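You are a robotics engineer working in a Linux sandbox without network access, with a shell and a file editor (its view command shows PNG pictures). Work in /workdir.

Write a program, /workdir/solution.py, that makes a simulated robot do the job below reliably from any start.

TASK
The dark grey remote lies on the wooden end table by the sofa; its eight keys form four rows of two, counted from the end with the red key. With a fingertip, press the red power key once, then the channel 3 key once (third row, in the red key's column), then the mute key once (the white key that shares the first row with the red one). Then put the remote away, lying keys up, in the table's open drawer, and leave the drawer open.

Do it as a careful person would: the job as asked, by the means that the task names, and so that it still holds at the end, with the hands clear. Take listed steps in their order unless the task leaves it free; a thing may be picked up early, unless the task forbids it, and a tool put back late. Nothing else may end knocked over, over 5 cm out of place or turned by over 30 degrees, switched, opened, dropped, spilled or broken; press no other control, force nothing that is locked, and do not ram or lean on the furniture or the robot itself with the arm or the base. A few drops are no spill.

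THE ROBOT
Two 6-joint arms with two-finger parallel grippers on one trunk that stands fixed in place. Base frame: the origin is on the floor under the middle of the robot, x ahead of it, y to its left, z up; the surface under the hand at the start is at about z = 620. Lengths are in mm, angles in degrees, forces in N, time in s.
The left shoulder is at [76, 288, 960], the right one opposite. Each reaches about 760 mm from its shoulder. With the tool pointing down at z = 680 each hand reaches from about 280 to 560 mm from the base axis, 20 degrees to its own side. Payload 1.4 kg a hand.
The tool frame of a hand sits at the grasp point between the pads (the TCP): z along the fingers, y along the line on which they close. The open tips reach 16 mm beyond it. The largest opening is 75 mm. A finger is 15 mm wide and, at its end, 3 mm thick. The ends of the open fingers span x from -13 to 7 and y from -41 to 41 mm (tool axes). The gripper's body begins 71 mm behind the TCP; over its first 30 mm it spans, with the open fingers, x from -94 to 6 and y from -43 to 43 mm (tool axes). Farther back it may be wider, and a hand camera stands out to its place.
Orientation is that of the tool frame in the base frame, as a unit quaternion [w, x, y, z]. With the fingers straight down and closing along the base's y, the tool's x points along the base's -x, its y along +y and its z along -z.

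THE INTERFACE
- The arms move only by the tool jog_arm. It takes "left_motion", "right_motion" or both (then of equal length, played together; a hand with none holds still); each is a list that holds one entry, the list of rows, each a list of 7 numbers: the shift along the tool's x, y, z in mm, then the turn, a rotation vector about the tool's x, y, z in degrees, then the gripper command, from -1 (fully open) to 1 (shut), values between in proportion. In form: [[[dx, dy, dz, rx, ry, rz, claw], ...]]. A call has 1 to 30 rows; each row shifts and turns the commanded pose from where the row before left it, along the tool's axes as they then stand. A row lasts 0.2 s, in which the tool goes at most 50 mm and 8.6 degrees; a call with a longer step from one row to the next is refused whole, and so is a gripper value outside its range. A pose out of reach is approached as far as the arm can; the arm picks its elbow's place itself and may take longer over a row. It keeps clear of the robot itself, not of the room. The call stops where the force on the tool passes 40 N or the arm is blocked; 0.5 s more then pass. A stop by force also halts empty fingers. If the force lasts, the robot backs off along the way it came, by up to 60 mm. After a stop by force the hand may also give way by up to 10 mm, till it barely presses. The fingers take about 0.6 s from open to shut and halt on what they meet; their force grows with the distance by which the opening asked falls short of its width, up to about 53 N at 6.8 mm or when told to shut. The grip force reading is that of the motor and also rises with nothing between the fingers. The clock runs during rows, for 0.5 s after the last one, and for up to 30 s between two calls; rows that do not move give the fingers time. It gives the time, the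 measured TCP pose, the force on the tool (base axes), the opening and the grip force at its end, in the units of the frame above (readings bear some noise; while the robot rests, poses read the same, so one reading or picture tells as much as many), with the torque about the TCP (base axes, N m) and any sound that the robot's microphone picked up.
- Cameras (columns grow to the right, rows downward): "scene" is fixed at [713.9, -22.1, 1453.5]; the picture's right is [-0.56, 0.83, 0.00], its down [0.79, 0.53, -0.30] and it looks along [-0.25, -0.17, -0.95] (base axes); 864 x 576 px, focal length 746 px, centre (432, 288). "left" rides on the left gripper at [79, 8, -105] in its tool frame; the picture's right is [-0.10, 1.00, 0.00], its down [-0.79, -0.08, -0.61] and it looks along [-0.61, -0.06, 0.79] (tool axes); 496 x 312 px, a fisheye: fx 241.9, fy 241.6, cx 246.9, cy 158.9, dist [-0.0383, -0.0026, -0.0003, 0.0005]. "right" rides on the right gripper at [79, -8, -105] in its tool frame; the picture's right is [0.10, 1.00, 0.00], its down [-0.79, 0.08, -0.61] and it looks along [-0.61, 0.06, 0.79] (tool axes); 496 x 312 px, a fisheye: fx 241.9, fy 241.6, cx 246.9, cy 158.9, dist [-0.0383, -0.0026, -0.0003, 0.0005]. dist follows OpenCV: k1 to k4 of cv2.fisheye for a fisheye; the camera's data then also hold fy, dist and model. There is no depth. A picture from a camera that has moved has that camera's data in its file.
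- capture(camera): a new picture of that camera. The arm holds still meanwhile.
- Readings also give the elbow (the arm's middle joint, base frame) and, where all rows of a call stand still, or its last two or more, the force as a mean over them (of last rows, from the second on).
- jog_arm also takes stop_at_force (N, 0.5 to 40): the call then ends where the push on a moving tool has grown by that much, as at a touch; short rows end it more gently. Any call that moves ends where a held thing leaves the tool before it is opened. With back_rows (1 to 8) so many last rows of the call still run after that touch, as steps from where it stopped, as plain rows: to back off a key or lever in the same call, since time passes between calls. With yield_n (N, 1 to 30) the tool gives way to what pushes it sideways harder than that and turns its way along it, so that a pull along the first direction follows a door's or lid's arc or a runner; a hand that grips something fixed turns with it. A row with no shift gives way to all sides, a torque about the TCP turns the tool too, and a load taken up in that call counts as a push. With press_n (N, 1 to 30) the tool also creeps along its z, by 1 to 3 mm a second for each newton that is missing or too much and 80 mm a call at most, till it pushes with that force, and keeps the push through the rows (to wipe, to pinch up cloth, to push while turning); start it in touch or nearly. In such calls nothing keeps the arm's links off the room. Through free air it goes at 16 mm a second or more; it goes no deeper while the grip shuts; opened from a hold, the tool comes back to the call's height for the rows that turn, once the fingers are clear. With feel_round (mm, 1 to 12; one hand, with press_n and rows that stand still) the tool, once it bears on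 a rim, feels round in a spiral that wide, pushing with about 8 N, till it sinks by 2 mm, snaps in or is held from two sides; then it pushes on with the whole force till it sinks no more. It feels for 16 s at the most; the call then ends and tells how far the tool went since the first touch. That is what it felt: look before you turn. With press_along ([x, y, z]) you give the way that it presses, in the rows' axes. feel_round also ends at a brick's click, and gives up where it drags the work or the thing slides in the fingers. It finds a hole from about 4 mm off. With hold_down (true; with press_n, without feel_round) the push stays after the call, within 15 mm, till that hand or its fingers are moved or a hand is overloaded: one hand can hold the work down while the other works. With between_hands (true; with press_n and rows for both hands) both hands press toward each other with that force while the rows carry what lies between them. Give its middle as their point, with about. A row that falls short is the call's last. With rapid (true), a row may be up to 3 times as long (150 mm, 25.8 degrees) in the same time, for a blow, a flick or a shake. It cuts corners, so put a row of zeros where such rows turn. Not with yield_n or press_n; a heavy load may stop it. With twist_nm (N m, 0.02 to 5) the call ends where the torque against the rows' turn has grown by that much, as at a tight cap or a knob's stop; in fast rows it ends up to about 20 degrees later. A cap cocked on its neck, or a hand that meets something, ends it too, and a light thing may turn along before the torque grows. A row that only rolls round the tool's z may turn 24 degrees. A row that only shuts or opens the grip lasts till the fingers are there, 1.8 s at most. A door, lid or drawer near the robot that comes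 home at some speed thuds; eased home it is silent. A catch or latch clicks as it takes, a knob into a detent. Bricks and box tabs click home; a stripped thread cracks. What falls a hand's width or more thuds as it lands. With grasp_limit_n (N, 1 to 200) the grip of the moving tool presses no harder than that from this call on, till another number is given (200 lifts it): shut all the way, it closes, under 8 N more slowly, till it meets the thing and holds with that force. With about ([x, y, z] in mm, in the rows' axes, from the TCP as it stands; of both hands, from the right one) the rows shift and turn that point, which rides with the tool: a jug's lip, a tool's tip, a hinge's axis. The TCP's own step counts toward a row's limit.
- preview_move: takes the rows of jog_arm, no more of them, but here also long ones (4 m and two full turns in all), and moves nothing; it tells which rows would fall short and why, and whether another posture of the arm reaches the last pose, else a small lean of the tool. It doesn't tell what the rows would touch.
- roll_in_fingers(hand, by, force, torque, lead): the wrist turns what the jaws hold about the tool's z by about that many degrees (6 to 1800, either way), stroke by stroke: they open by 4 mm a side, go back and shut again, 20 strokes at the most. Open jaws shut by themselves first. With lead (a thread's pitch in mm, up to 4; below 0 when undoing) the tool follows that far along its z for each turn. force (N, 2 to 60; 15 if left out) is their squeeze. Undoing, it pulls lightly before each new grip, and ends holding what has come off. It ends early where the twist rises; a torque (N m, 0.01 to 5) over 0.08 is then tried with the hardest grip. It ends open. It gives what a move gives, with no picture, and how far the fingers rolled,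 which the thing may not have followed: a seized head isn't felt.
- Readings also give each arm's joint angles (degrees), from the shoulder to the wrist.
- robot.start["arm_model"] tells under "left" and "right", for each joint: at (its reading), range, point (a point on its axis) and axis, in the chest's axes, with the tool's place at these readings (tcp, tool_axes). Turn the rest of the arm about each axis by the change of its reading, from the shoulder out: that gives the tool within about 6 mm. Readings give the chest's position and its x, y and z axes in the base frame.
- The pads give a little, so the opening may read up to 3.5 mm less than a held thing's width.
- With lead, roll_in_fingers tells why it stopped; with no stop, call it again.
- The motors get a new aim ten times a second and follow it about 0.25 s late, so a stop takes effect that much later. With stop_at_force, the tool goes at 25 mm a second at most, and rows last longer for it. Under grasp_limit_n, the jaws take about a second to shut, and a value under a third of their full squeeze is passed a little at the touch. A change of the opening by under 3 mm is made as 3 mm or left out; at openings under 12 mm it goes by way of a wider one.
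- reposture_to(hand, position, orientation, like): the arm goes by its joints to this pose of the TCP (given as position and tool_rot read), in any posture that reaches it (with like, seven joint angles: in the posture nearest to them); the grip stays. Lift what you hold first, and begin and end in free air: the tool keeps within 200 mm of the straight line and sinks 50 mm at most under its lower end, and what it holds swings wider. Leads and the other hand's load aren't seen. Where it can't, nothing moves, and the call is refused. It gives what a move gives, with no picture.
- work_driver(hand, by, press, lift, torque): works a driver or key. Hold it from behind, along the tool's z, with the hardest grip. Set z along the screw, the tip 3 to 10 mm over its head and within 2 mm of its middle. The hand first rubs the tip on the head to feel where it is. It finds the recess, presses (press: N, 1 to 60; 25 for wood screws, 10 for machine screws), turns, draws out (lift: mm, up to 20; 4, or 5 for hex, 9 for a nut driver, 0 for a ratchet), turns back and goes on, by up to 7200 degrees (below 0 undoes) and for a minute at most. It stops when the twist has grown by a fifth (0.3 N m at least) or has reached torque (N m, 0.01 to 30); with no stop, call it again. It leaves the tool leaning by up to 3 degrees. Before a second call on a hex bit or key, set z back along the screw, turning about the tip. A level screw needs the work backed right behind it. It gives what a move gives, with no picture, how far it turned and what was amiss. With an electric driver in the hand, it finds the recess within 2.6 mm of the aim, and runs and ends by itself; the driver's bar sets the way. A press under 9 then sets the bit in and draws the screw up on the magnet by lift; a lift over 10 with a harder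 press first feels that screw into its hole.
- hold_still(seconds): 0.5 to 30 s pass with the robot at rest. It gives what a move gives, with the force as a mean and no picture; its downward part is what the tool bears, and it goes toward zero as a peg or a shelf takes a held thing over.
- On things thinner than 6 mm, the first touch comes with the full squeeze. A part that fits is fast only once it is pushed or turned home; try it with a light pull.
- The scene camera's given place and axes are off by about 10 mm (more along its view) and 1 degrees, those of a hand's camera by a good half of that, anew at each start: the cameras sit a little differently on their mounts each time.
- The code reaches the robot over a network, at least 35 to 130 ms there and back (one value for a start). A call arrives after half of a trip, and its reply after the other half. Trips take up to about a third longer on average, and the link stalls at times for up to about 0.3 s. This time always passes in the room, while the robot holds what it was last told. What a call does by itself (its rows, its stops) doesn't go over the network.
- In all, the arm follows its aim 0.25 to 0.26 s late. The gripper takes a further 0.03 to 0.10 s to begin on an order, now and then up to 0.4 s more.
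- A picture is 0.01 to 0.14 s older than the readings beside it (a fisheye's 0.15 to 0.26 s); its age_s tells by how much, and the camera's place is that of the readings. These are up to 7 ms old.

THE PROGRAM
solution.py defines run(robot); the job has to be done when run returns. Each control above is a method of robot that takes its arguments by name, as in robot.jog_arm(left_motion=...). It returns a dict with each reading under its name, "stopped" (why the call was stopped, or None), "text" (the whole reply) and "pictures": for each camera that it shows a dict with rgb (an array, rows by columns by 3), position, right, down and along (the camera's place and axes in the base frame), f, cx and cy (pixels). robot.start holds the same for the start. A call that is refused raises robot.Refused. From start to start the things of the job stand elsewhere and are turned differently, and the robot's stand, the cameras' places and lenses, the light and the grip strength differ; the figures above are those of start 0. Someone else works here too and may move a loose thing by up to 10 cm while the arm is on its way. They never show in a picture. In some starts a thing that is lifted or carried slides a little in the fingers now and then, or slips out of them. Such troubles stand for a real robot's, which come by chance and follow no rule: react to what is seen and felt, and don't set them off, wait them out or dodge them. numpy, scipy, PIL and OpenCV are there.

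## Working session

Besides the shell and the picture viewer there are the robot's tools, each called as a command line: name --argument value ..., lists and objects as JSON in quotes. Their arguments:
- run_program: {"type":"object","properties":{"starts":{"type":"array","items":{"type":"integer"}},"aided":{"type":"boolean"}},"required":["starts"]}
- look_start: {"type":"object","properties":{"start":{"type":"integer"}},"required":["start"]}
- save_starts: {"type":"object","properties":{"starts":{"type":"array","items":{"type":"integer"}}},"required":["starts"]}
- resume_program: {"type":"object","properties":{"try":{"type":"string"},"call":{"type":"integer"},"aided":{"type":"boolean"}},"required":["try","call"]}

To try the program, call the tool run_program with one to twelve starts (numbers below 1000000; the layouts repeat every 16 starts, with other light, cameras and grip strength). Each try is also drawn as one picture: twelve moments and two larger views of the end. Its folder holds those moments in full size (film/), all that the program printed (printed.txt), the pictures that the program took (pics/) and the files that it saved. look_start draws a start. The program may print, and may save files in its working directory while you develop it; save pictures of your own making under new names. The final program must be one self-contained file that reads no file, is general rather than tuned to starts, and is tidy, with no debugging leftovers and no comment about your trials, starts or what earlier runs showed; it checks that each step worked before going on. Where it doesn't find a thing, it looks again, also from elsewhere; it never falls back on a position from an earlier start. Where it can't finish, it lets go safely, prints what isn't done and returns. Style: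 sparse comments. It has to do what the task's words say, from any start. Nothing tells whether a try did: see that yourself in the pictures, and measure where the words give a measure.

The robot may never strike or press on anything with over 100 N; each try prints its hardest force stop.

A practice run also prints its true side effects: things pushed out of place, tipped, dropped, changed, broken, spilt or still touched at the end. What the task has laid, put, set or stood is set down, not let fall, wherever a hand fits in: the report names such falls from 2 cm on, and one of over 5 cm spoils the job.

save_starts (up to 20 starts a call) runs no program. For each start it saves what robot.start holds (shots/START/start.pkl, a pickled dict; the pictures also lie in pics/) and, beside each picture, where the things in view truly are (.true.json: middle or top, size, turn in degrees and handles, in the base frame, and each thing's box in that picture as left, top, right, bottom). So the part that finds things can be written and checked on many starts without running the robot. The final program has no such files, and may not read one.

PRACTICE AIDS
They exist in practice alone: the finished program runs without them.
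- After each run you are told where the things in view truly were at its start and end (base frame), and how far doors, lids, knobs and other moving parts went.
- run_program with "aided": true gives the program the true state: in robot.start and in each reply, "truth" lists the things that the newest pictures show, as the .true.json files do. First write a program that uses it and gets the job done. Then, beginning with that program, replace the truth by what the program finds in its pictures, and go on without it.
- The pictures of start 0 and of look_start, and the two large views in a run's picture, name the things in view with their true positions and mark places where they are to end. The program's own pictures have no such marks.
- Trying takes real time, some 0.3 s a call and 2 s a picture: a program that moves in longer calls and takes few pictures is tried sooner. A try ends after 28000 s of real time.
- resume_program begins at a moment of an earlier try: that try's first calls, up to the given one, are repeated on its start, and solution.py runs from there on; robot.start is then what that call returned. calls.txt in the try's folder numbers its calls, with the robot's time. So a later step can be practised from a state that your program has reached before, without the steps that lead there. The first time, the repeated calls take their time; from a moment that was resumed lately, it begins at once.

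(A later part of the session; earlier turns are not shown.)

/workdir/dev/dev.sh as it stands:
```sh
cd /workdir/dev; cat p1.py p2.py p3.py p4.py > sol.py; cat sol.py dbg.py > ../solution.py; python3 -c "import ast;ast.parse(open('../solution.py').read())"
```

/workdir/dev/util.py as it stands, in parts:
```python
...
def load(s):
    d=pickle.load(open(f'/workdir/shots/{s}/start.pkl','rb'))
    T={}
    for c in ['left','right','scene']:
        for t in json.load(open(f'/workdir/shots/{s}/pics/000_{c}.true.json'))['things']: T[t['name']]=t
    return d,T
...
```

View /workdir/runs/016_start4/film.png

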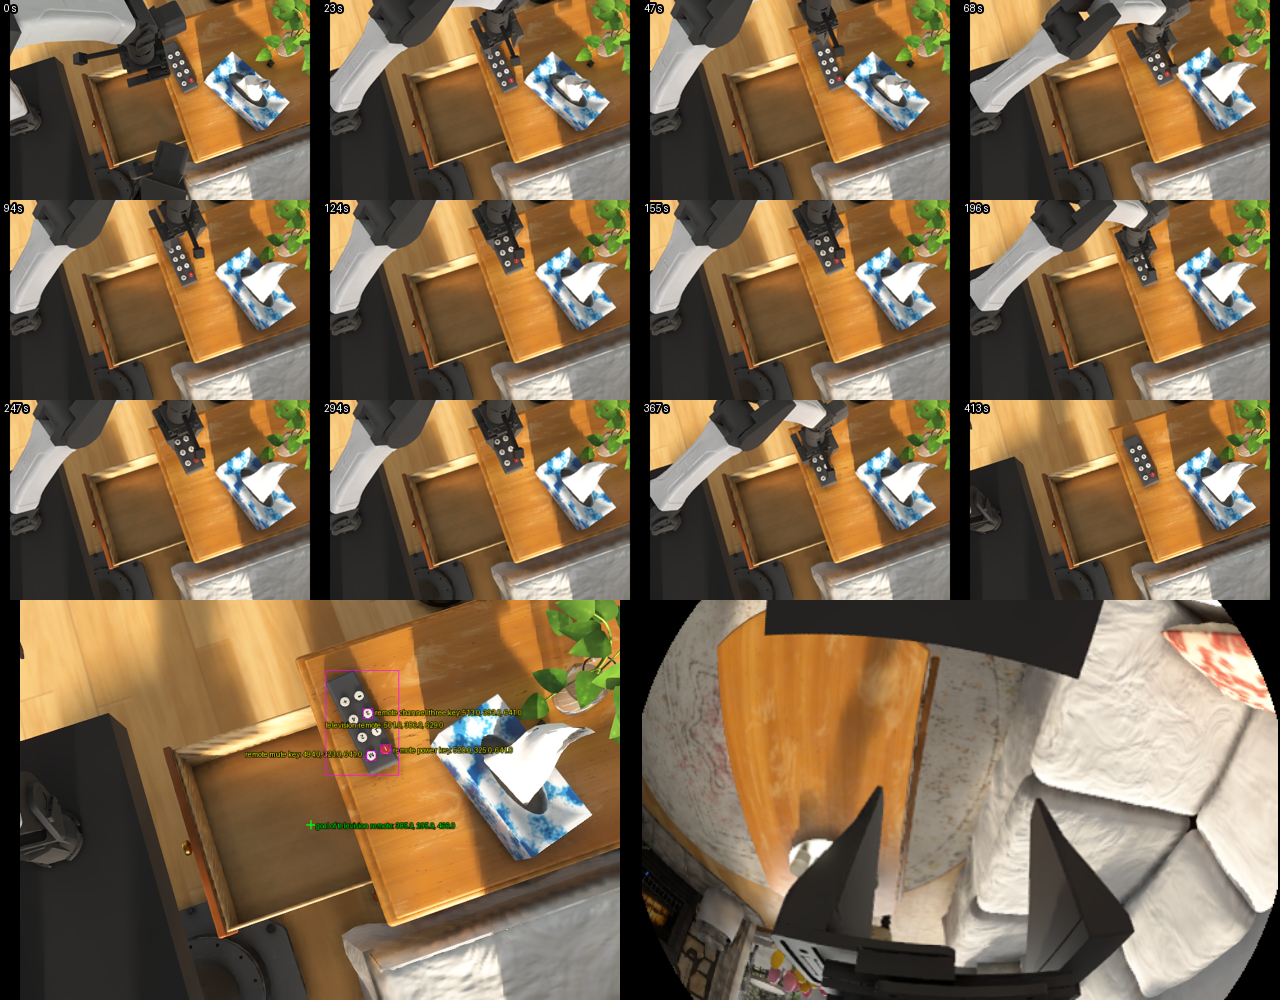

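```bash
cd /workdir/runs/016_start4; python3 - <<'E'
import json,glob
for f in sorted(glob.glob('pics/*left.json'))[3:26]:
    d=json.load(open(f)); print(f[5:8],[round(x) for x in d['position']],end='; ')
E
ls pics | grep true | head -3; sed -n 1,3p calls.txt
```

```text
015 [505, 315, 821]; 017 [501, 314, 845]; 022 [502, 314, 897]; 024 [507, 315, 801]; 031 [502, 314, 896]; 033 [506, 315, 802]; 040 [503, 314, 900]; 042 [552, 304, 793]; 045 [554, 292, 765]; 048 [555, 292, 736]; 052 [504, 313, 896]; 054 [503, 315, 799]; 057 [505, 314, 764]; 059 [508, 310, 765]; 063 [507, 309, 735]; 067 [501, 313, 890]; 069 [501, 315, 804]; 071 [498, 313, 765]; 074 [500, 308, 764]; 077 [501, 308, 736]; 081 [502, 312, 894]; 083 [506, 315, 800]; 085 [500, 311, 764]; 1 3.8 s jog_arm
2 10.0 s jog_arm
3 10.1 s capture
```

```bash
cd /workdir/runs; ls 016_start4/pics | grep left.png | head -8 | tr '\n' ' '; echo; ls 014_start4/pics | grep left.png | head -8| tr '\n' ' '; head -20 016_start4/calls.txt | tr '\n' ';'; echo; head -20 014_start4/calls.txt | tr '\n' ';'; python3 - <<'E'
import cv2,glob,numpy as np,json
rows=[]
for r in ('016','014'):
    fs=sorted(glob.glob(f'{r}_start4/pics/*left.png'))[2:5]
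    print([[round(x) for x in json.load(open(f[:-3]+'json'))['position']] for f in fs])
    rows.append(np.hstack([cv2.imread(f) for f in fs]))
cv2.imwrite('/workdir/dev/h.jpg',np.vstack(rows))
E
```

```text
000_left.png 010_left.png 012_left.png 015_left.png 017_left.png 022_left.png 024_left.png 031_left.png 
000_left.png 010_left.png 012_left.png 015_left.png 017_left.png 022_left.png 024_left.png 030_left.png 1 3.8 s jog_arm;2 10.0 s jog_arm;3 10.1 s capture;4 17.2 s jog_arm;5 23.0 s jog_arm;6 24.2 s jog_arm;7 24.2 s capture;8 25.8 s jog_arm;9 25.9 s capture;10 28.3 s jog_arm;11 28.3 s capture;12 30.1 s jog_arm;13 30.1 s capture;14 32.1 s jog_arm;15 33.9 s jog_arm;16 35.5 s jog_arm;17 35.6 s capture;18 38.0 s jog_arm;19 38.1 s capture;20 41.8 s jog_arm;
1 3.8 s jog_arm;2 10.0 s jog_arm;3 10.1 s capture;4 16.2 s jog_arm;5 22.0 s jog_arm;6 23.2 s jog_arm;7 23.2 s capture;8 25.2 s jog_arm;9 25.3 s capture;10 27.7 s jog_arm;11 27.8 s capture;12 29.2 s jog_arm;13 29.3 s capture;14 31.5 s jog_arm;15 32.5 s jog_arm;16 34.1 s jog_arm;17 34.2 s capture;18 36.3 s jog_arm;19 36.4 s capture;20 40.3 s jog_arm;[[504, 315, 822], [505, 315, 821], [501, 314, 845]]
[[504, 315, 821], [504, 315, 821], [501, 314, 845]]
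```

View /workdir/dev/h.jpg

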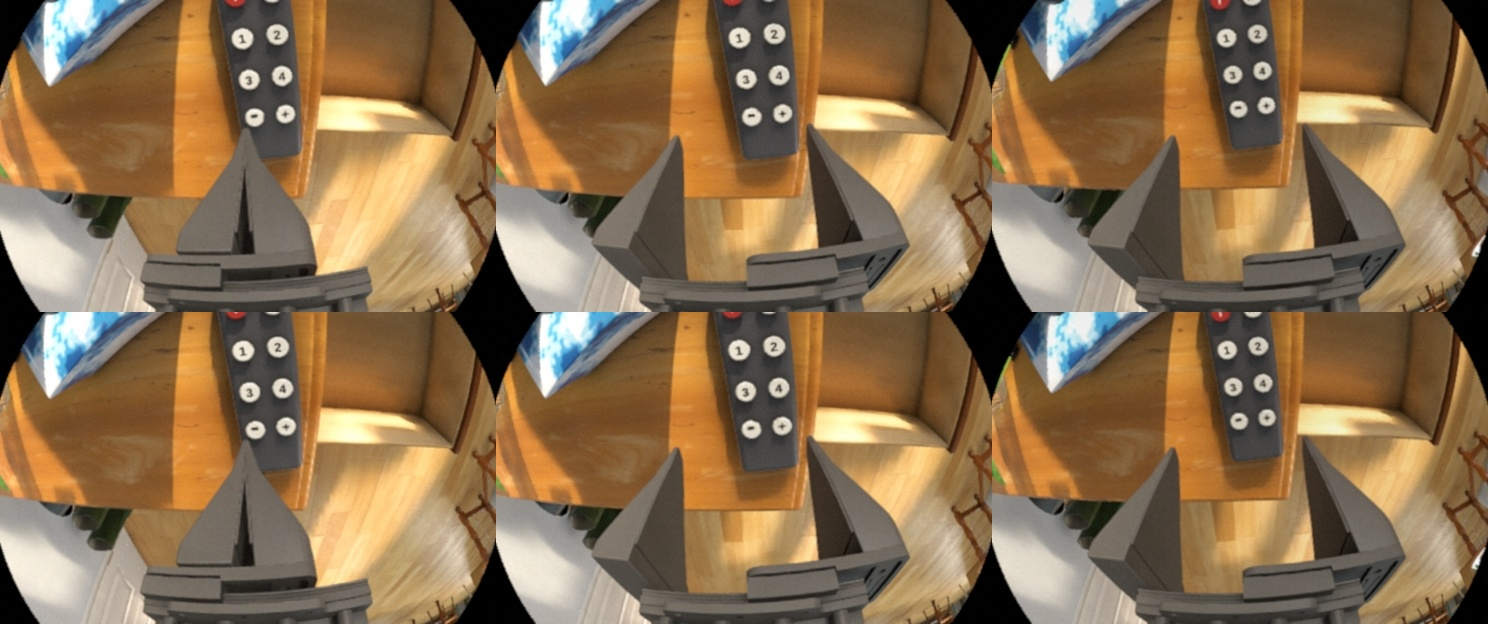

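```bash
cd /workdir/dev && sh dev.sh; wc -l p1.py p2.py p3.py p4.py dbg.py; cat p1.py
```

```text
  121 p1.py
  255 p2.py
  358 p3.py
  373 p4.py
   67 dbg.py
 1174 total
"""Press power, channel 3 and mute on the remote, then lay it in the end table's open drawer."""
import itertools

import cv2
import numpy as np
from scipy.optimize import least_squares
from scipy.spatial.transform import Rotation

# Lengths in mm, angles in degrees, poses as 4x4 matrices.
TABLE_Z = 620.0
UP = np.array([0.0, 0.0, 1.0])

# Remote frame: origin under its middle, y toward the red key, z up.
REMOTE_HALF = np.array([28.0, 90.0])
REMOTE_HEIGHT = 18.0
KEY_TOP = 22.0
KEYS = np.array([[x, y, KEY_TOP] for y in (62, 28, -6, -40) for x in (-13, 13)])
POWER, MUTE, CHANNEL_3 = 0, 1, 4


def unit(v):
    return v / np.linalg.norm(v, axis=-1, keepdims=True)


def frame(position=(0, 0, 0), rotation=None):
    pose = np.eye(4)
    pose[:3, 3] = position
    if rotation is not None:
        pose[:3, :3] = rotation
    return pose


def shift(x=0.0, y=0.0, z=0.0):
    return frame((x, y, z))


def turn(x=0.0, y=0.0, z=0.0):
    return frame(rotation=cv2.Rodrigues(np.radians([x, y, z]))[0])


def from_vector(v):
    return shift(*v[:3]) @ turn(*v[3:])


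def to_vector(pose):
    return np.r_[pose[:3, 3], Rotation.from_matrix(pose[:3, :3]).as_rotvec(degrees=True)]


def inv(pose):
    return np.linalg.inv(pose)


def apply(pose, points):
    return np.asarray(points) @ pose[:3, :3].T + pose[:3, 3]


def heading(v):
    return np.degrees(np.arctan2(v[1], v[0]))


def slope(pose):
    return np.degrees(np.arccos(np.clip(pose[2, 2], -1, 1)))


def flat(pose):
    return frame(pose[:3, 3]) @ turn(z=heading(pose[:3, 1]) - 90)


def gap(a, b):
    v = to_vector(inv(a) @ b)
    return np.linalg.norm(v[:3]), np.linalg.norm(v[3:])


def grid(*axes):
    return np.stack(np.meshgrid(*axes, indexing="ij"), -1).reshape(-1, len(axes))


def lookup(image, uv):
    flat_uv = np.asarray(uv, np.float32).reshape(-1, 2)
    padded = np.pad(flat_uv, ((0, -len(flat_uv) % 2048), (0, 0))).reshape(-1, 2048, 2)
    values = cv2.remap(image, padded, None, cv2.INTER_LINEAR)
    return values.reshape(-1, *image.shape[2:])[:len(flat_uv)].reshape(uv.shape[:-1] + image.shape[2:])


class View:
    """A picture with its lens, its camera's pose and a mask of the usable pixels."""

    def __init__(self, picture, pose=None):
        self.rgb = np.asarray(picture["rgb"], np.float32)
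        self.focal = np.array([picture["f"], picture.get("fy", picture["f"])])
        self.centre = np.array([picture["cx"], picture["cy"]])
        self.dist = picture["dist"] if picture.get("model") == "fisheye" else None
        axes = np.array([picture["right"], picture["down"], picture["along"]]).T
        self.pose = frame(picture["position"], axes) if pose is None else pose
        self.usable = np.ones(self.rgb.shape[:2], np.float32)

    def pixels(self, local):
        xy, z = local[..., :2], local[..., 2:]
        if self.dist is None:
            return xy / np.maximum(z, 1e-3) * self.focal + self.centre
        r = np.maximum(np.linalg.norm(xy, axis=-1, keepdims=True), 1e-9)
        angle = np.arctan2(r, z)
        bent = angle * np.polyval(np.r_[self.dist[::-1], 1], angle ** 2)
        return xy / r * bent * self.focal + self.centre

    def project(self, points):
        return self.pixels(apply(inv(self.pose), points))

    def sample(self, points):
        uv = self.project(points)
        return lookup(self.rgb, uv), lookup(self.usable, uv) > 0.99

    def plan_view(self, plane, half, step=1.0):
        """The picture as it falls on a plane, indexed [x, y] over -half..half."""
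        axis = np.arange(-half, half + step / 2, step)
        points = apply(plane, grid(axis, axis, [0.0])).reshape(len(axis), len(axis), 3)
        return self.sample(points)

    def aim_point(self, z):
        position, along = self.pose[:3, 3], self.pose[:3, 2]
        return position + along * (z - position[2]) / along[2]
```

```bash
cd /workdir/dev && cat p2.py
```

```text
# ---------------------------------------------------------------- hand camera

# Outline of the +y finger of a shut hand in tool axes: (from, to, samples).
FINGER_END = ([7.0, 0.5, 15.5], [7.4, 1.6, 15.5], 3)
FINGER_NOSE = ([8.3, 2.3, 12.0], [7.5, 6.85, -11.0], 8)
FINGER_BACK = ([7.5, 6.85, -11.0], [8.8, 23.1, -54.0], 12)
FINGER_PAD = ([-7.7, -0.5, 11.0], [-35.4, 0.9, -20.0], 10)


def finger_edges(width):
    points, tangents = [], []
    edges = [FINGER_END, FINGER_NOSE, FINGER_BACK] + [FINGER_PAD] * (width > 15)
    for side, (a, b, n) in itertools.product((-1, 1), edges):
        a, b = ((np.array(p) + [0, width / 2, 0]) * [1, side, 1] for p in (a, b))
        points.append(a + np.linspace(0.08, 0.92, n)[:, None] * (b - a))
        tangents.append(np.tile(unit(b - a), (n, 1)))
    return np.vstack(points), np.vstack(tangents)


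def edge_normals(view, points, tangents):
    uv = view.pixels(points)
    along = unit(view.pixels(points + 0.1 * tangents) - uv)
    return uv, along[:, ::-1] * [-1, 1]


def fit_mount(shots, nominal):
    """The camera's pose in the tool frame, from (view, opening) pairs; also the share of edges found."""
    shots = [(v, cv2.GaussianBlur(v.rgb, (0, 0), 0.7), *finger_edges(w)) for v, w in shots]
    offsets = grid(*[np.arange(-18, 18.1, 1.2)] * 3)
    score = 0
    for view, image, points, tangents in shots:
        local = apply(inv(nominal), points)
        _, normal = edge_normals(view, local, tangents @ nominal[:3, :3])
        uv, logs = view.pixels(local - offsets[:, None]), np.log(image + 12)
        step = lookup(logs, uv + 2 * normal) - lookup(logs, uv - 2 * normal)
        score += np.minimum(np.linalg.norm(step, axis=-1), 0.5).mean(1)
    x = np.r_[offsets[np.argmax(score)], 0, 0, 0]
    for reach in (5, 3, 3):
        mount, found = nominal @ from_vector(x), []
        across = np.arange(-reach, reach + 0.1, 0.25)[:, None]
        for view, image, points, tangents in shots:
            uv, normal = edge_normals(view, apply(inv(mount), points), tangents @ mount[:3, :3])
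            line, half = uv[:, None] + across * normal[:, None], 0.75 * normal[:, None]
            step = np.linalg.norm(lookup(image, line + half) - lookup(image, line - half), axis=-1)
            best = step.argmax(1)
            clear = (best > 0) & (best < len(across) - 1) & (step.max(1) > 8)
            found.append((view, points[clear], (uv + across[best] * normal)[clear], normal[clear]))

        def misfit(x):
            back = inv(nominal @ from_vector(x))
            parts = [((v.pixels(apply(back, p)) - uv) * n).sum(1) for v, p, uv, n in found]
            return np.concatenate(parts + [x[:3] / 12, x[3:]])

        x = least_squares(misfit, x, loss="cauchy", f_scale=0.7).x
    share = np.sum(abs(misfit(x)[:-6]) < 1) / sum(len(s[2]) for s in shots)
    return nominal @ from_vector(x), share


def mask_hand(view, mount, width):
    hidden = np.zeros(view.usable.shape, np.uint8)
    finger = np.array([[7, 0, 16], [8, 2.5, 15], [7.5, 7, -11], [9, 24, -54], [9, 24, -72],
                       [-80, 0, -72], [-8, -0.5, 12]]) + [0, width / 2, 0]
    body = np.array([[9, -90, -68], [9, 90, -68], [-60, 90, -110], [-60, -90, -110]])
    for corners in (finger, finger * [1, -1, 1], body):
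        rim = np.concatenate([np.linspace(a, b, 8) for a, b in zip(corners, np.roll(corners, -1, 0))])
        cv2.fillPoly(hidden, [np.round(view.pixels(apply(inv(mount), rim))).astype(np.int32)], 1)
    view.usable = 1.0 - cv2.dilate(hidden, np.ones((3, 3), np.uint8)).astype(np.float32)


# ---------------------------------------------------------------- finding the remote

def redness(rgb):
    return np.log((rgb[..., 0] + 8) / (rgb[..., 1] + 8))


def warmth(rgb):
    return np.log((rgb[..., 0] + 8) / (rgb[..., 2] + 8))


def key_spots(view, plane, half):
    """Centres (in the plane) of white or red discs of a key's size that are wholly in view."""
    rgb, usable = view.plan_view(plane, half)
    r, g, b = np.moveaxis(rgb, -1, 0)
    level = b + 2 * np.maximum(cv2.GaussianBlur(r - 2 * g + b, (0, 0), 1), 0)
    disc = cv2.getStructuringElement(cv2.MORPH_ELLIPSE, (13, 13))
    inner = cv2.filter2D(level, -1, disc / disc.sum())
    soft = cv2.blur(level, (3, 3))
    ring = [np.roll(soft, (round(12 * np.cos(a)), round(12 * np.sin(a))), (0, 1))
            for a in np.radians(range(0, 360, 30))]
    outer = np.sort(ring, axis=0)[-3]
    room = cv2.distanceTransform(np.pad(usable[1:-1, 1:-1], 1).astype(np.uint8), cv2.DIST_L2, 5)
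    contrast = (inner - outer) / (inner + outer + 16) * (room > 9)
    peaks = np.argwhere((contrast == cv2.dilate(contrast, np.ones((15, 15)))) & (contrast > 0.05))
    window = cv2.circle(np.zeros((81, 81), np.uint8), (40, 40), 35, 1, -1)
    spots = []
    for i, j in sorted(peaks, key=lambda p: -contrast[tuple(p)])[:80]:
        patch = cv2.resize(cv2.getRectSubPix(level, (27, 27), (float(j), float(i))), None, fx=3, fy=3)
        middle = (np.percentile(patch[22:59, 22:59], 70) + outer[i, j]) / 2
        _, labels, _, centres = cv2.connectedComponentsWithStats((patch > middle) * window)
        parts = [k for k, c in enumerate(centres) if k and np.hypot(*(c - 40)) < 21]
        if not parts:
            continue
        m = cv2.moments(cv2.convexHull(cv2.findNonZero(np.isin(labels, parts).astype(np.uint8))))
        if 100 < m["m00"] / 9 < 400:
            spot = [i + (m["m01"] / m["m00"] - 40) / 3, j + (m["m10"] / m["m00"] - 40) / 3]
            if room[round(spot[0]), round(spot[1])] > 7.5:
                spots.append(spot)
    return np.array(spots).reshape(-1, 2) - half


def match_keys(spots):
    """Ways to lay the key grid on the spots, as (key indices, spot indices), fullest first."""
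    z, keys = spots @ [1, 1j], KEYS[:, :2] @ [1, 1j]
    neighbours = [(a, b) for a, b in itertools.permutations(range(8), 2) if abs(keys[a] - keys[b]) < 35]
    ways = set()
    for (i, j), (a, b) in itertools.product(itertools.combinations(range(len(z)), 2), neighbours):
        factor = (z[j] - z[i]) / (keys[b] - keys[a])
        if not 0.75 < abs(factor) < 1.3:
            continue
        laid = z[i] + factor * (keys - keys[a])
        for _ in range(3):
            distance = abs(laid[:, None] - z)
            hit = np.flatnonzero(distance.min(1) < 6)
            if len(hit) < 3:
                break
            nearest = distance.argmin(1)[hit]
            laid = np.polyval(np.polyfit(keys[hit], z[nearest], 1), keys)
        else:
            ways.add((tuple(hit), tuple(nearest)))
    return sorted(ways, key=lambda w: (-len(w[0]), w))


def fit_remote(view, keys, seen, normal, doubt):
    """The remote's pose and each key's misfit, from where they are seen and a normal known within doubt degrees."""
    uv = view.project(seen)
    level = frame(seen.mean(0), Rotation.align_vectors([normal], [UP])[0].as_matrix())
    factor, offset = np.polyfit(KEYS[keys, :2] @ [1, 1j], apply(inv(level), seen)[:, :2] @ [1, 1j], 1)
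    guess = level @ shift(offset.real, offset.imag, -KEY_TOP) @ turn(z=np.angle(factor, deg=True))

    def misfit(x):
        pose = guess @ from_vector(x)
        return np.r_[(view.project(apply(pose, KEYS[keys])) - uv).ravel() / 0.4,
                     np.degrees(pose[:3, 2] - normal) / doubt]

    fit = least_squares(misfit, np.zeros(6), loss="soft_l1")
    pose = guess @ from_vector(fit.x)
    size = np.linalg.norm(pose[:3, 3] - view.pose[:3, 3]) / view.focal[0]
    return pose, 0.4 * size * np.linalg.norm(fit.fun[:-3].reshape(-1, 2), axis=1)


def likeness(view, pose, keys):
    """How well colours bear the pose out: red key, white keys, dark body, other ground around it."""
    around = np.radians(range(0, 360, 45))
    ring = np.c_[np.cos(around), np.sin(around), 0 * around]
    caps, cap_seen = view.sample(apply(pose, KEYS[:, None] + 5.5 * ring))
    caps = np.median(caps, axis=1)
    white = np.median(caps[keys], axis=0)

    def shades(points):
        rgb, seen = view.sample(apply(pose, points))
        grey, bright = warmth(rgb[seen]) - warmth(white) < 0.3, rgb[seen][:, 0] > 0.8 * white[0]
        return np.sum(grey & ~bright), np.sum(grey & bright), np.sum(~grey)

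    red = redness(caps) - redness(white)
    red_seen = POWER in keys and red[POWER] > 0.12
    dazzled = shades(KEYS[POWER] + 12 * ring - 4 * UP)[1] >= 5
    if POWER in keys and not (red_seen or dazzled) or any(red[k] > 0.25 for k in keys if k != POWER):
        return -np.inf
    dark, glare, wood = shades(grid([-19, 0, 19], [80, 45, 11, -23, -58, -70, -82], [REMOTE_HEIGHT]))
    if dark < max(4, glare / 2, wood):
        return -np.inf
    ground = np.vstack([grid([-15, 0, 15], [-108, 108], [9]), grid([-44, 44], [-70, -25, 25, 70], [9])])
    absent = max(np.sum(cap_seen.all(1)) - len(keys), 0)
    return len(keys) + 2 * red_seen - 0.5 * (absent + wood) - 0.15 * (glare + shades(ground)[0])


def find_remote(view, near, half, doubt=4.0, expected=None):
    """The pose of the remote lying about in the plane of near, and the keys seen; or None."""
    plane = near @ shift(z=KEY_TOP)
    spots = key_spots(view, plane, half)
    seen = apply(plane, np.c_[spots, np.zeros(len(spots))])
    found = []
    for keys, matched in match_keys(spots)[:30]:
        keys, points = list(keys), seen[list(matched)]
        pose, misfits = fit_remote(view, keys, points, near[:3, 2], doubt)
        if misfits.max() > 2 and len(keys) > 4:
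            del keys[misfits.argmax()]
            pose, misfits = fit_remote(view, keys, np.delete(points, misfits.argmax(), 0), near[:3, 2], doubt)
        familiar = expected is not None and np.all(np.less(gap(pose, expected), (16, 12)))
        if misfits.mean() < 1.4 and (familiar or len(keys) >= 7 or len(keys) >= 4 and POWER in keys):
            found.append((likeness(view, pose, keys) + 3 * familiar, pose, keys))
    score, pose, keys = max(found, key=lambda f: f[0], default=(-np.inf, None, None))
    return (pose, keys) if score >= 3 else None


def grounded(view, remote):
    """The shift along the line of sight that brings the remote onto the table or the drawer's floor."""
    ground = min((TABLE_Z, DRAWER_FLOOR), key=lambda z: abs(z - remote[2, 3]))
    ray = remote[:3, 3] - view.pose[:3, 3]
    return frame(ray * (ground - remote[2, 3]) / ray[2])


# ---------------------------------------------------------------- finding the drawer

# Drawer frame: origin on the room's floor under the middle of the opening, x pointing out of the table.
DRAWER_HALF = np.array([124.0, 160.0])
DRAWER_FLOOR, DRAWER_RIM = 466.0, 574.0
TABLE_HALF_WIDTH = 243.0
# Edges as (z, from, to, weight, sign of the step in redness along x; 0 for any step).
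DRAWER_EDGES = [
    (DRAWER_RIM, (132, -160), (132, 160), 1.5, 1),
    (DRAWER_RIM, (147, -160), (147, 160), 1.5, -1),
    (TABLE_Z - 5, (-121, -150), (-121, 150), 1.5, -1),
    (DRAWER_RIM - 4, (-100, 163), (120, 163), 1.0, 0),
    (DRAWER_RIM - 4, (-100, -163), (120, -163), 1.0, 0),
    (TABLE_Z - 5, (-350, TABLE_HALF_WIDTH), (-130, TABLE_HALF_WIDTH), 0.5, 0),
    (TABLE_Z - 5, (-350, -TABLE_HALF_WIDTH), (-130, -TABLE_HALF_WIDTH), 0.5, 0),
]


def drawer_score(view, logs, places, yaw, reach):
    """Edge support (0 to 1) for each edge of the drawer standing at the given places."""
    spin, support = turn(z=yaw), []
    for z, a, b, _, sign in DRAWER_EDGES:
        line = apply(spin, np.linspace([*a, z], [*b, z], 10)) + places[:, None]
        across = spin[:3, 0 if sign else 1] * reach
        ahead, behind = (lookup(logs, view.project(line + s * across)) for s in (1, -1))
        step = ahead - behind
        value = sign * (step[..., 0] - step[..., 1]) / 0.15 if sign else np.linalg.norm(step, axis=-1) / 0.35
        wooden = np.maximum(ahead[..., 0] - ahead[..., 2], behind[..., 0] - behind[..., 2]) > 0.2
        support.append((np.clip(value, -0.3, 1) * wooden * (np.minimum(ahead, behind)[..., 0] > 1)).mean(1))
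    return np.array(support).T


def find_drawer(view, remote):
    """The drawer's frame, or None; the remote's place narrows the search."""
    weights = np.array([e[3] for e in DRAWER_EDGES]) / sum(e[3] for e in DRAWER_EDGES)

    def best(logs, options, reach):
        found = []
        for yaw, places in options:
            support = drawer_score(view, logs, places, yaw, reach) @ weights
            found.append((support.max(), yaw, places[support.argmax()]))
        return sorted(found, key=lambda f: -f[0])

    coarse, fine = (np.log(cv2.GaussianBlur(view.rgb, (0, 0), s) + 12) for s in (2.5, 0.8))
    offsets = grid(np.arange(100, 520, 8.0), np.arange(-280, 281, 10.0), [0.0])
    options = [(yaw, apply(turn(z=yaw), offsets) + remote[:3, 3] * [1, 1, 0]) for yaw in range(0, 360, 4)]
    nudge = grid(*[np.arange(-10, 10.1, 2.0)] * 2, [0.0])
    refined = [best(fine, [(yaw + d, place + nudge) for d in np.arange(-3, 3.1, 0.5)], 3.5)[0]
               for _, yaw, place in best(coarse, options, 7.0)[:8]]
    support, yaw, place = max(refined, key=lambda f: f[0])
    return frame(place) @ turn(z=yaw) if support > 0.35 else None
```

```bash
cd /workdir/dev && cat p3.py
```

```text
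# ---------------------------------------------------------------- arm geometry

BASES = {"left": np.array([59.0, 300.0, 960.0]), "right": np.array([59.0, -300.0, 960.0])}
SHOULDER, UPPER_ARM, FOREARM, WRIST, ELBOW_BEND = 20.0, 264.0, 252.2, 73.7, 13.8
WRIST_TO_TCP = np.array([43.0, 0.0, 166.7])
# Joints: base, shoulder, elbow, wrist pitch, wrist yaw, roll. The elbow is kept well short of straight.
JOINT_LOW = np.array([-120, -30, 33, -80, -70, -110])
JOINT_HIGH = np.array([120, 112, 165, 82, 70, 110])
JOINT_STIFFNESS = np.array([80, 80, 80, 40, 10, 10])  # N m per radian
EASY_REACH = 535.0
TOOL_DOWN = turn(y=180)
FINGERTIP = np.array([4.0, 0.0, 15.5])


def forward(hand, q):
    pose = frame(BASES[hand]) @ turn(z=q[0]) @ shift(SHOULDER) @ turn(y=q[1]) @ shift(z=UPPER_ARM)
    pose = pose @ turn(y=q[2] - ELBOW_BEND) @ shift(z=FOREARM) @ turn(y=q[3] + ELBOW_BEND) @ shift(z=WRIST)
    return pose @ turn(x=q[4]) @ turn(z=q[5]) @ frame(WRIST_TO_TCP)


def inverse(hand, poses):
    """Joint angles for a stack of tool poses, and the wrist's centre, link direction and motor axis."""
    rot = poses[:, :3, :3]
    centre = poses[:, :3, 3] - rot @ WRIST_TO_TCP
    local = centre - BASES[hand]
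    yaw = np.arctan2(local[:, 1], local[:, 0])
    radial = np.c_[np.cos(yaw), np.sin(yaw), 0 * yaw]
    sideways = np.cross(UP, radial)
    pitch = np.arctan2((rot[:, :, 2] * radial).sum(1), rot[:, 2, 2]) % (2 * np.pi)
    link = np.sin(pitch)[:, None] * radial + np.cos(pitch)[:, None] * UP
    axis = np.cross(sideways, link)
    side = -np.arcsin(np.clip((rot[:, :, 2] * sideways).sum(1), -1, 1))
    roll = np.arctan2(-(rot[:, :, 1] * axis).sum(1), (rot[:, :, 0] * axis).sum(1))
    wrist = local - SHOULDER * radial - WRIST * link
    r, z = (wrist * radial).sum(1), wrist[:, 2]
    bend = np.arccos(np.clip((r * r + z * z - UPPER_ARM ** 2 - FOREARM ** 2) / (2 * UPPER_ARM * FOREARM), -1, 1))
    shoulder = np.arctan2(r, z) - np.arctan2(FOREARM * np.sin(bend), UPPER_ARM + FOREARM * np.cos(bend))
    elbow = bend + np.radians(ELBOW_BEND)
    return np.degrees(np.c_[yaw, shoulder, elbow, pitch - shoulder - elbow, side, roll]), centre, link, axis


def joints_of(hand, pose):
    return inverse(hand, pose[None])[0][0]


def pushing(hand, pose, force):
    """The command under which the soft joints push straight down with this force at the pose's fingertip."""
    q = joints_of(hand, pose)
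    heights = np.array([apply(forward(hand, q + d), FINGERTIP)[2] for d in np.r_[[np.zeros(6)], 0.1 * np.eye(6)]])
    levers = (heights[0] - heights[1:]) / np.radians(0.1) / 1000
    return forward(hand, q + np.degrees(force * levers / JOINT_STIFFNESS))


def carry_points(poses, points):
    return np.einsum("nij,kj->nki", poses[:, :3, :3], points) + poses[:, None, :3, 3]


def hand_spheres(width):
    """Spheres (x, y, z, radius) in tool axes round the hand, its camera and all of the fingers but their ends."""
    y = width / 2
    paired = [[-8, y + 5, -25, 14], [-2, y + 12, -58, 14], [-35, y + 10, -58, 14],
              [-10, max(36, y + 10), -88, 17], [-80, max(36, y + 10), -88, 17]]
    single = [[88, 0, -115, 23], [58, 0, -121, 12], [34, 0, -122, 12], [-43, 0, -130, 34], [-43, 0, -167, 36]]
    return np.vstack([paired, np.array(paired) * [1, -1, 1, 1], single])


# ---------------------------------------------------------------- surroundings

class Room:
    """Furniture and the things on the table as upright prisms: a top height and a map of distances."""
    HALF, STEP = 900.0, 4.0

    def __init__(self, drawer, view, failures=()):
        self.drawer, self.failures = drawer, failures
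        axis = np.arange(-self.HALF, self.HALF + 1, self.STEP)
        x, y = np.meshgrid(axis, abs(axis), indexing="ij")
        table = (x < -DRAWER_HALF[0]) & (y < TABLE_HALF_WIDTH)
        inside = (abs(x) <= DRAWER_HALF[0]) & (y < DRAWER_HALF[1])
        walls = ~inside & (abs(x - 10) < DRAWER_HALF[0] + 10) & (y < DRAWER_HALF[1] + 10)
        self.table, self.edge = self.distances(table), self.distances(~table)
        self.brink = self.distances(~(table | inside))
        self.furniture = [(TABLE_Z, self.table), (DRAWER_RIM, self.distances(walls))]
        self.things = [(top, self.distances(area)) for top, area in self.find_things(view, table) if area.any()]

    def distances(self, area):
        return cv2.distanceTransform((~area).astype(np.uint8), cv2.DIST_L2, 5) * np.float32(self.STEP)

    def find_things(self, view, table):
        """The tissue box by its blue print, the tissue over its middle, and the plant by its leaves."""
        axis = np.arange(-self.HALF, self.HALF + 1, self.STEP)

        def pixels_at(z):
            return view.project(apply(self.drawer, grid(axis, axis, [z]))).reshape(*table.shape, 2)

        def footprint(mask, z):
            return lookup(mask.astype(np.float32), pixels_at(z)) > 0.5

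        def outline(points):
            mask = np.zeros(view.usable.shape, np.uint8)
            if len(points) > 30:
                cv2.fillConvexPoly(mask, cv2.convexHull(np.round(points).astype(np.int32)), 1)
            return mask > 0

        r, g, b = np.moveaxis(cv2.GaussianBlur(view.rgb, (0, 0), 1.2) + 8, -1, 0)
        on_table = outline(np.clip(pixels_at(TABLE_Z)[table], -2000, 3000))
        blue = outline(np.argwhere(on_table & (b > 1.7 * r) & (b > g) & (b > 70))[:, ::-1])
        box = footprint(blue, TABLE_Z) & footprint(blue, TABLE_Z + 70)
        box = self.distances(box) <= 12
        leaves = on_table & (g > 1.2 * r) & (g > 1.4 * b)
        return [(TABLE_Z + 70, box), (TABLE_Z + 190, self.distances(~box) > 40),
                (TABLE_Z + 210, footprint(leaves, TABLE_Z + 140))]

    def at(self, distances, points):
        local = apply(inv(self.drawer), points)[..., 1::-1]
        return lookup(distances, np.clip(local + self.HALF, 0, 2 * self.HALF) / self.STEP)

    def gaps(self, prisms, points):
        return [np.hypot(self.at(d, points), np.maximum(points[..., 2] - top, 0)) for top, d in prisms]

    def from_things(self, points):
        return np.min(self.gaps(self.things, points) + [np.full(points.shape[:-1], self.HALF)], axis=0)

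    def clearance(self, points):
        z, gaps = points[..., 2], self.gaps(self.furniture + self.things, points)
        trunk = np.hypot(points[..., 0], points[..., 1]) - 90
        shoulders = np.hypot(np.maximum(points[..., 0] - 140, 0), np.maximum(abs(z - 890) - 45, 0))
        return np.min(gaps + [z - DRAWER_FLOOR + 60, trunk, shoulders], axis=0)

    def margins(self, hand, poses, width, lowest=0.0):
        """For each tool pose, how far the joints are from their limits and the hand from other things."""
        q, centre, link, axis = inverse(hand, poses)
        spheres = hand_spheres(width)
        wrist = [centre - 45 * axis, centre - 75 * axis, centre - 45 * (axis + link), centre - WRIST * link]
        points = np.concatenate([carry_points(poses, spheres[:, :3]), np.stack(wrist, 1)], 1)
        radii = np.r_[spheres[:, 3], 32, 34, 35, 48]
        gaps = self.clearance(points) - radii
        gaps[:, [0, 5]] += 14
        headroom = (points[..., 2] - radii - lowest)[:, 10].reshape(-1, 1)
        return np.minimum(q - JOINT_LOW, JOINT_HIGH - q), np.c_[gaps, headroom].min(1)

    def cost(self, hand, poses, width, lowest=0.0):
        """Strain, crowding and likeness to a failed pose; infinite if out of reach or touching something."""
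        margin, free = self.margins(hand, poses, width, lowest)
        strain = np.maximum(1 - margin / [15, 12, 30, 15, 15, 15], 0) ** 2 @ [3, 3, 8, 3, 3, 3]
        cost = strain + 6 * np.maximum(1 - free / 40, 0) ** 2 + 12 * np.maximum(1 - free / 18, 0) ** 2
        for failed in self.failures:
            alike = (poses[:, :3, :3] * failed[:3, :3]).sum(axis=(1, 2)) > 1 + 2 * np.cos(np.radians(12))
            cost += 3 * (alike & (np.linalg.norm(poses[:, :3, 3] - failed[:3, 3], axis=1) < 120))
        return np.where((margin.min(1) > 0) & (free > 4), cost, np.inf)


# ---------------------------------------------------------------- planning

def between(a, b, step=30.0, swing=6.0):
    """Poses along the straight way from a to b, without a."""
    move, spin = b[:3, 3] - a[:3, 3], to_vector(inv(a) @ b)[3:]
    n = int(max(1, np.ceil(np.linalg.norm(move) / step), np.ceil(np.linalg.norm(spin) / swing)))
    return [frame(t * move) @ a @ turn(*(t * spin)) for t in np.arange(1, n + 1) / n]


def joint_path(hand, a, b):
    qa, qb = joints_of(hand, a), joints_of(hand, b)
    for n in itertools.count(2):
        poses = [forward(hand, q) for q in np.linspace(qa, qb, n)]
        if all(np.all(np.less(gap(p, q), (36, 7))) for p, q in zip(poses, poses[1:])):
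            return poses[1:]


def folded(hand, swing):
    return forward(hand, [swing, -10, 115, 72, 0, 0])


def plan_route(room, hand, goal):
    """A clear way from the folded arm to the goal, both ends included."""
    best = np.inf, None
    for rise, back in itertools.product((0, 30, 60, 100, 150, 200), (0, 40, 90, 150)):
        inward = unit((goal[:3, 3] - BASES[hand]) * [1, 1, 0])
        station = frame(rise * UP - back * inward) @ goal
        start = folded(hand, joints_of(hand, station)[0])
        if joints_of(hand, station)[2] < JOINT_LOW[2] - 10:
            continue
        way = np.array([start] + joint_path(hand, start, station) + between(station, goal, 20))
        margin, free = room.margins(hand, way, 75)
        free = np.minimum(free, room.clearance(carry_points(way, [FINGERTIP])[:, 0]) - 40)
        cost = np.sum(np.maximum(1 - free / 70, 0) ** 3) + np.sum(np.maximum(-margin, 0)) + len(way) / 30
        if cost < best[0]:
            best = cost, way
    return list(best[1])


def tip_at(point, attitude):
    return frame(point) @ attitude @ frame(-FINGERTIP)


def look_pose(remote, attitude, distance=75.0):
    middle = apply(remote, KEYS.mean(0))
    return tip_at(middle + distance * unit(UP - attitude[:3, 2]), attitude)


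def keys_in_sight(tools, remote, mount, shut):
    """How many keys the hand's camera has in clear view from each tool pose."""
    keys = carry_points(inv(tools), apply(remote, KEYS))
    x, y, z = np.moveaxis(apply(inv(mount), keys), -1, 0)
    seen = (abs(np.arctan2(y, z)) < np.radians(32)) & (abs(np.arctan2(x, z)) < np.radians(45))
    eye = mount[:3, 3]
    crossing = eye + (keys - eye) * ((7.5 - eye[0]) / np.minimum(keys[..., 0] - eye[0], -1))[..., None]
    behind = 26 - crossing[..., 2]
    across = abs(crossing[..., 1]) if shut else abs(abs(crossing[..., 1]) - 42)
    return np.sum(seen & ~((behind > 0) & (across < 8 + 0.28 * behind)), axis=1)


def grazing(tools):
    """A cost for the hand's camera looking at the fingertip from too low."""
    return 8 * np.maximum(0.7 - tools[:, 2, :3] @ unit(np.array([75, 0, -120])), 0)


def plan_press(room, hand, mount, remote):
    """Cost and attitude of the tool for pressing the three keys."""
    bearing = heading(remote[:3, 3] - BASES[hand])
    options = grid(np.arange(0, 51, 5.0), [-20, 0, 20], np.arange(-105, 106, 15.0))
    attitudes = np.array([turn(z=bearing + aside) @ turn(y=-lean) @ turn(z=roll - aside) @ TOOL_DOWN
                          for lean, aside, roll in options])
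    cost = (options[:, 0] / 28) ** 2 + (options[:, 1] / 40) ** 2 + (options[:, 2] / 120) ** 2
    cost += 12 * np.maximum(attitudes[:, 2, 0] - 0.1, 0) + grazing(attitudes)
    lowest = TABLE_Z + KEY_TOP
    cost += room.cost(hand, np.array([look_pose(remote, a) for a in attitudes]), 0, lowest) / 3
    for key in apply(remote, KEYS[[POWER, CHANNEL_3, MUTE]]):
        down = frame(key) @ attitudes @ frame(-FINGERTIP)
        cost += room.cost(hand, down, 0, lowest) / 3 + room.cost(hand, shift(z=30) @ down, 0, lowest) / 9
        cost += 0.5 * np.maximum(5 - keys_in_sight(shift(z=6) @ down, remote, mount, True), 0) ** 2
    return cost.min(), attitudes[cost.argmin()]


def grip_pose(along, facing, pitch, lean):
    """The tool's pose in the remote's frame, fingertips just clear of what it lies on."""
    height = 2 + 3 * abs(np.sin(np.radians(pitch))) + 30 * abs(np.sin(np.radians(lean)))
    return shift(0, along, height) @ turn(y=lean) @ turn(x=pitch) @ turn(z=facing) @ TOOL_DOWN @ shift(-1, 0, -15.5)


REMOTE_RIM = np.vstack([grid([-28, 28], np.linspace(-90, 90, 5), [0.0]), [[0, 90, 0], [0, -90, 0]]])
DRAWER_SPOTS = np.array([shift(x, y, DRAWER_FLOOR) @ turn(z=yaw) for x, y, yaw in
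                         grid(np.arange(-45, 76, 15.0), np.arange(-75, 76, 15.0), np.arange(0, 360, 15.0))])
WALL_GAPS = (DRAWER_HALF - abs(carry_points(DRAWER_SPOTS, REMOTE_RIM)[..., :2])).min(axis=(1, 2))


def place_options(room, hand, grip):
    """Poses for the held remote on the drawer's floor and their costs, best first."""
    roomy = WALL_GAPS > 18
    spots = room.drawer @ DRAWER_SPOTS[roomy]
    cost = 6 * np.maximum(1 - WALL_GAPS[roomy] / 60, 0) ** 2 + room.cost(hand, spots @ grip, 70, DRAWER_FLOOR)
    cost += room.cost(hand, shift(z=TABLE_Z + 40 - DRAWER_FLOOR) @ spots @ grip, 56) / 3
    order = np.argsort(cost)[:np.sum(np.isfinite(cost))]
    return spots[order], cost[order]


def plan_carry(room, hand, grip, start):
    """Cost, the remote's way (low, and over table or drawer) from start to above its place, and that place."""
    spots, costs = place_options(room, hand, grip)
    if not len(spots):
        return np.inf, None, None
    costs = costs + np.array([gap(start, s)[1] / 120 for s in spots[:400]] + [9] * len(spots[400:]))
    best = np.inf, None, None
    in_drawer = start[2, 3] < DRAWER_RIM
    for i, height in itertools.product(np.argsort(costs)[:24:4], (30, 55, 95)):
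        lifted, over = (shift(z=TABLE_Z + height - p[2, 3]) @ p for p in (flat(start), spots[i]))
        a, b = (apply(inv(room.drawer), p[:3, 3]) for p in (lifted, over))
        brink = frame(apply(room.drawer, [-DRAWER_HALF[0] - 15, np.clip(a[1], -70, 70), b[2]]), over[:3, :3])
        for corners in ([lifted, over], [lifted, brink, over])[:1 if in_drawer else 2]:
            way = np.array([lifted] + [p for c, d in zip(corners, corners[1:]) for p in between(c, d, 20, 6)])
            rim = carry_points(way, REMOTE_RIM)
            free = room.from_things(rim).min()
            near_drawer = apply(inv(room.drawer), way[:, :3, 3])[:, 0] > -DRAWER_HALF[0] - 10
            inward = room.at(room.brink, way[near_drawer, :3, 3]).min(initial=100)
            cost = costs[i] + room.cost(hand, way @ grip, 56).max() / 3 + height / 60 + len(way) / 40
            cost += 6 * max(1 - free / 25, 0) ** 2 + 3 * max(1 - inward / 80, 0) ** 2
            if cost < best[0] and free > 3:
                best = cost, way, spots[i]
    return best


def rank_contacts(room, hand, remote, contacts, cost, width):
    """The tool poses in the remote's frame that can be reached, with their costs, best first."""
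    contacts = np.array(contacts)
    cost = cost + grazing(contacts) / 3 + room.cost(hand, remote @ contacts, width, remote[2, 3] + KEY_TOP)
    cost += room.cost(hand, shift(z=70) @ remote @ contacts, width) / 3
    order = np.argsort(cost)[:np.sum(np.isfinite(cost))]
    return list(zip(contacts[order], cost[order]))


def grips(room, hand, remote, span, lean):
    """Grips across the remote, up to span from its middle and leaning to its side by up to lean."""
    options = grid(np.linspace(-span, span, 5), [-90, 90], np.arange(-42, 43, 7.0), np.arange(-lean, lean + 1, 4.0))
    cost = (options[:, 0] / (0.7 * span)) ** 2 + (options[:, 2] / 30) ** 2 + 2 * (options[:, 3] / lean) ** 2
    return rank_contacts(room, hand, remote, [grip_pose(*o) for o in options], cost, 75)


def hooks(room, hand, remote):
    """Poses of the shut fingers behind the remote's far side."""
    side = np.sign(remote[:3, 0] @ (remote[:3, 3] - BASES[hand]))
    options = grid([-90, 90], np.arange(-30, 31, 10.0), np.arange(0, 31, 5.0))
    poses = [tip_at([side * (40 + 0.3 * lean), 0, 6], turn(y=-side * lean) @ turn(x=pitch) @ turn(z=facing) @ TOOL_DOWN)
             for facing, pitch, lean in options]
    return rank_contacts(room, hand, remote, poses, 2 + (options[:, 1] / 20) ** 2 + (options[:, 2] / 25) ** 2, 0)


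def plan_grip(room, hand, remote):
    """Cost and grip, in the remote's frame, by which the remote can be taken and laid in the drawer."""
    best = np.inf, None
    for grip, cost in grips(room, hand, remote, 40, 4):
        if cost + 1 >= best[0]:
            break
        if cost + 1 + place_options(room, hand, grip)[1].min(initial=np.inf) < best[0]:
            total = cost + plan_carry(room, hand, grip, remote)[0]
            if total < best[0]:
                best = total, grip
    return best


def key_reach(hand, remotes):
    keys = carry_points(remotes, KEYS[[POWER, MUTE, CHANNEL_3]])
    return np.linalg.norm((keys - BASES[hand])[..., :2], axis=-1).max(1)


def lying_cost(room, hand, remotes):
    """How awkwardly the remote would lie: far off, near the table's edge or close to other things."""
    inside = room.at(room.edge, carry_points(remotes, KEYS)).min(1)
    free = room.from_things(carry_points(remotes, REMOTE_RIM)).min(1)
    cost = np.maximum(key_reach(hand, remotes) - 470, 0) / 6
    cost += 6 * np.maximum(1 - inside / 45, 0) ** 2 + 6 * np.maximum(1 - free / 70, 0) ** 2
    return np.where((inside > 12) & (room.at(room.edge, remotes[:, :3, 3]) > 45), cost, np.inf)


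def plan_slide(room, hand, remote):
    """Cost, contact, opening and move (in the remote's frame) that slide the remote nearer on the table."""
    steps = np.arange(-180, 181, 20.0)
    gripped = np.array([shift(x, y) @ turn(z=yaw) for x, y, yaw in grid(steps, steps, np.arange(-90, 91, 15.0))])
    pulled = np.array([shift(x, x * skew) for x, skew in grid(np.arange(-100, 101, 10.0), [-0.3, 0, 0.3])])
    start = flat(shift(z=TABLE_Z - remote[2, 3]) @ remote)
    near_enough = key_reach(hand, start[None])[0] - 20
    free_now = room.from_things(apply(start, REMOTE_RIM)).min()
    best = np.inf, None, None, None
    means = (grips(room, hand, start, 66, 8), gripped, 75), (hooks(room, hand, start), pulled, 0)
    for contacts, moves, width in means:
        moves = moves[key_reach(hand, start @ moves) < near_enough]
        lying = lying_cost(room, hand, start @ moves) + np.linalg.norm(moves[:, :2, 3], axis=1) / 120
        lying += 2 * (1 - moves[:, 0, 0])
        for contact, cost in contacts[:12]:
            total = cost + lying + room.cost(hand, start @ moves @ contact, width, TABLE_Z + KEY_TOP) / 2
            for i in np.argsort(total)[:15]:
                if total[i] >= best[0]:
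                    break
                way = np.array(between(start, start @ moves[i], 15))
                clear = room.from_things(carry_points(way, REMOTE_RIM)).min() >= min(10, free_now)
                if clear and np.isfinite(room.cost(hand, way @ contact, width, TABLE_Z + KEY_TOP).max()):
                    best = total[i], contact, width, moves[i]
    return best
```

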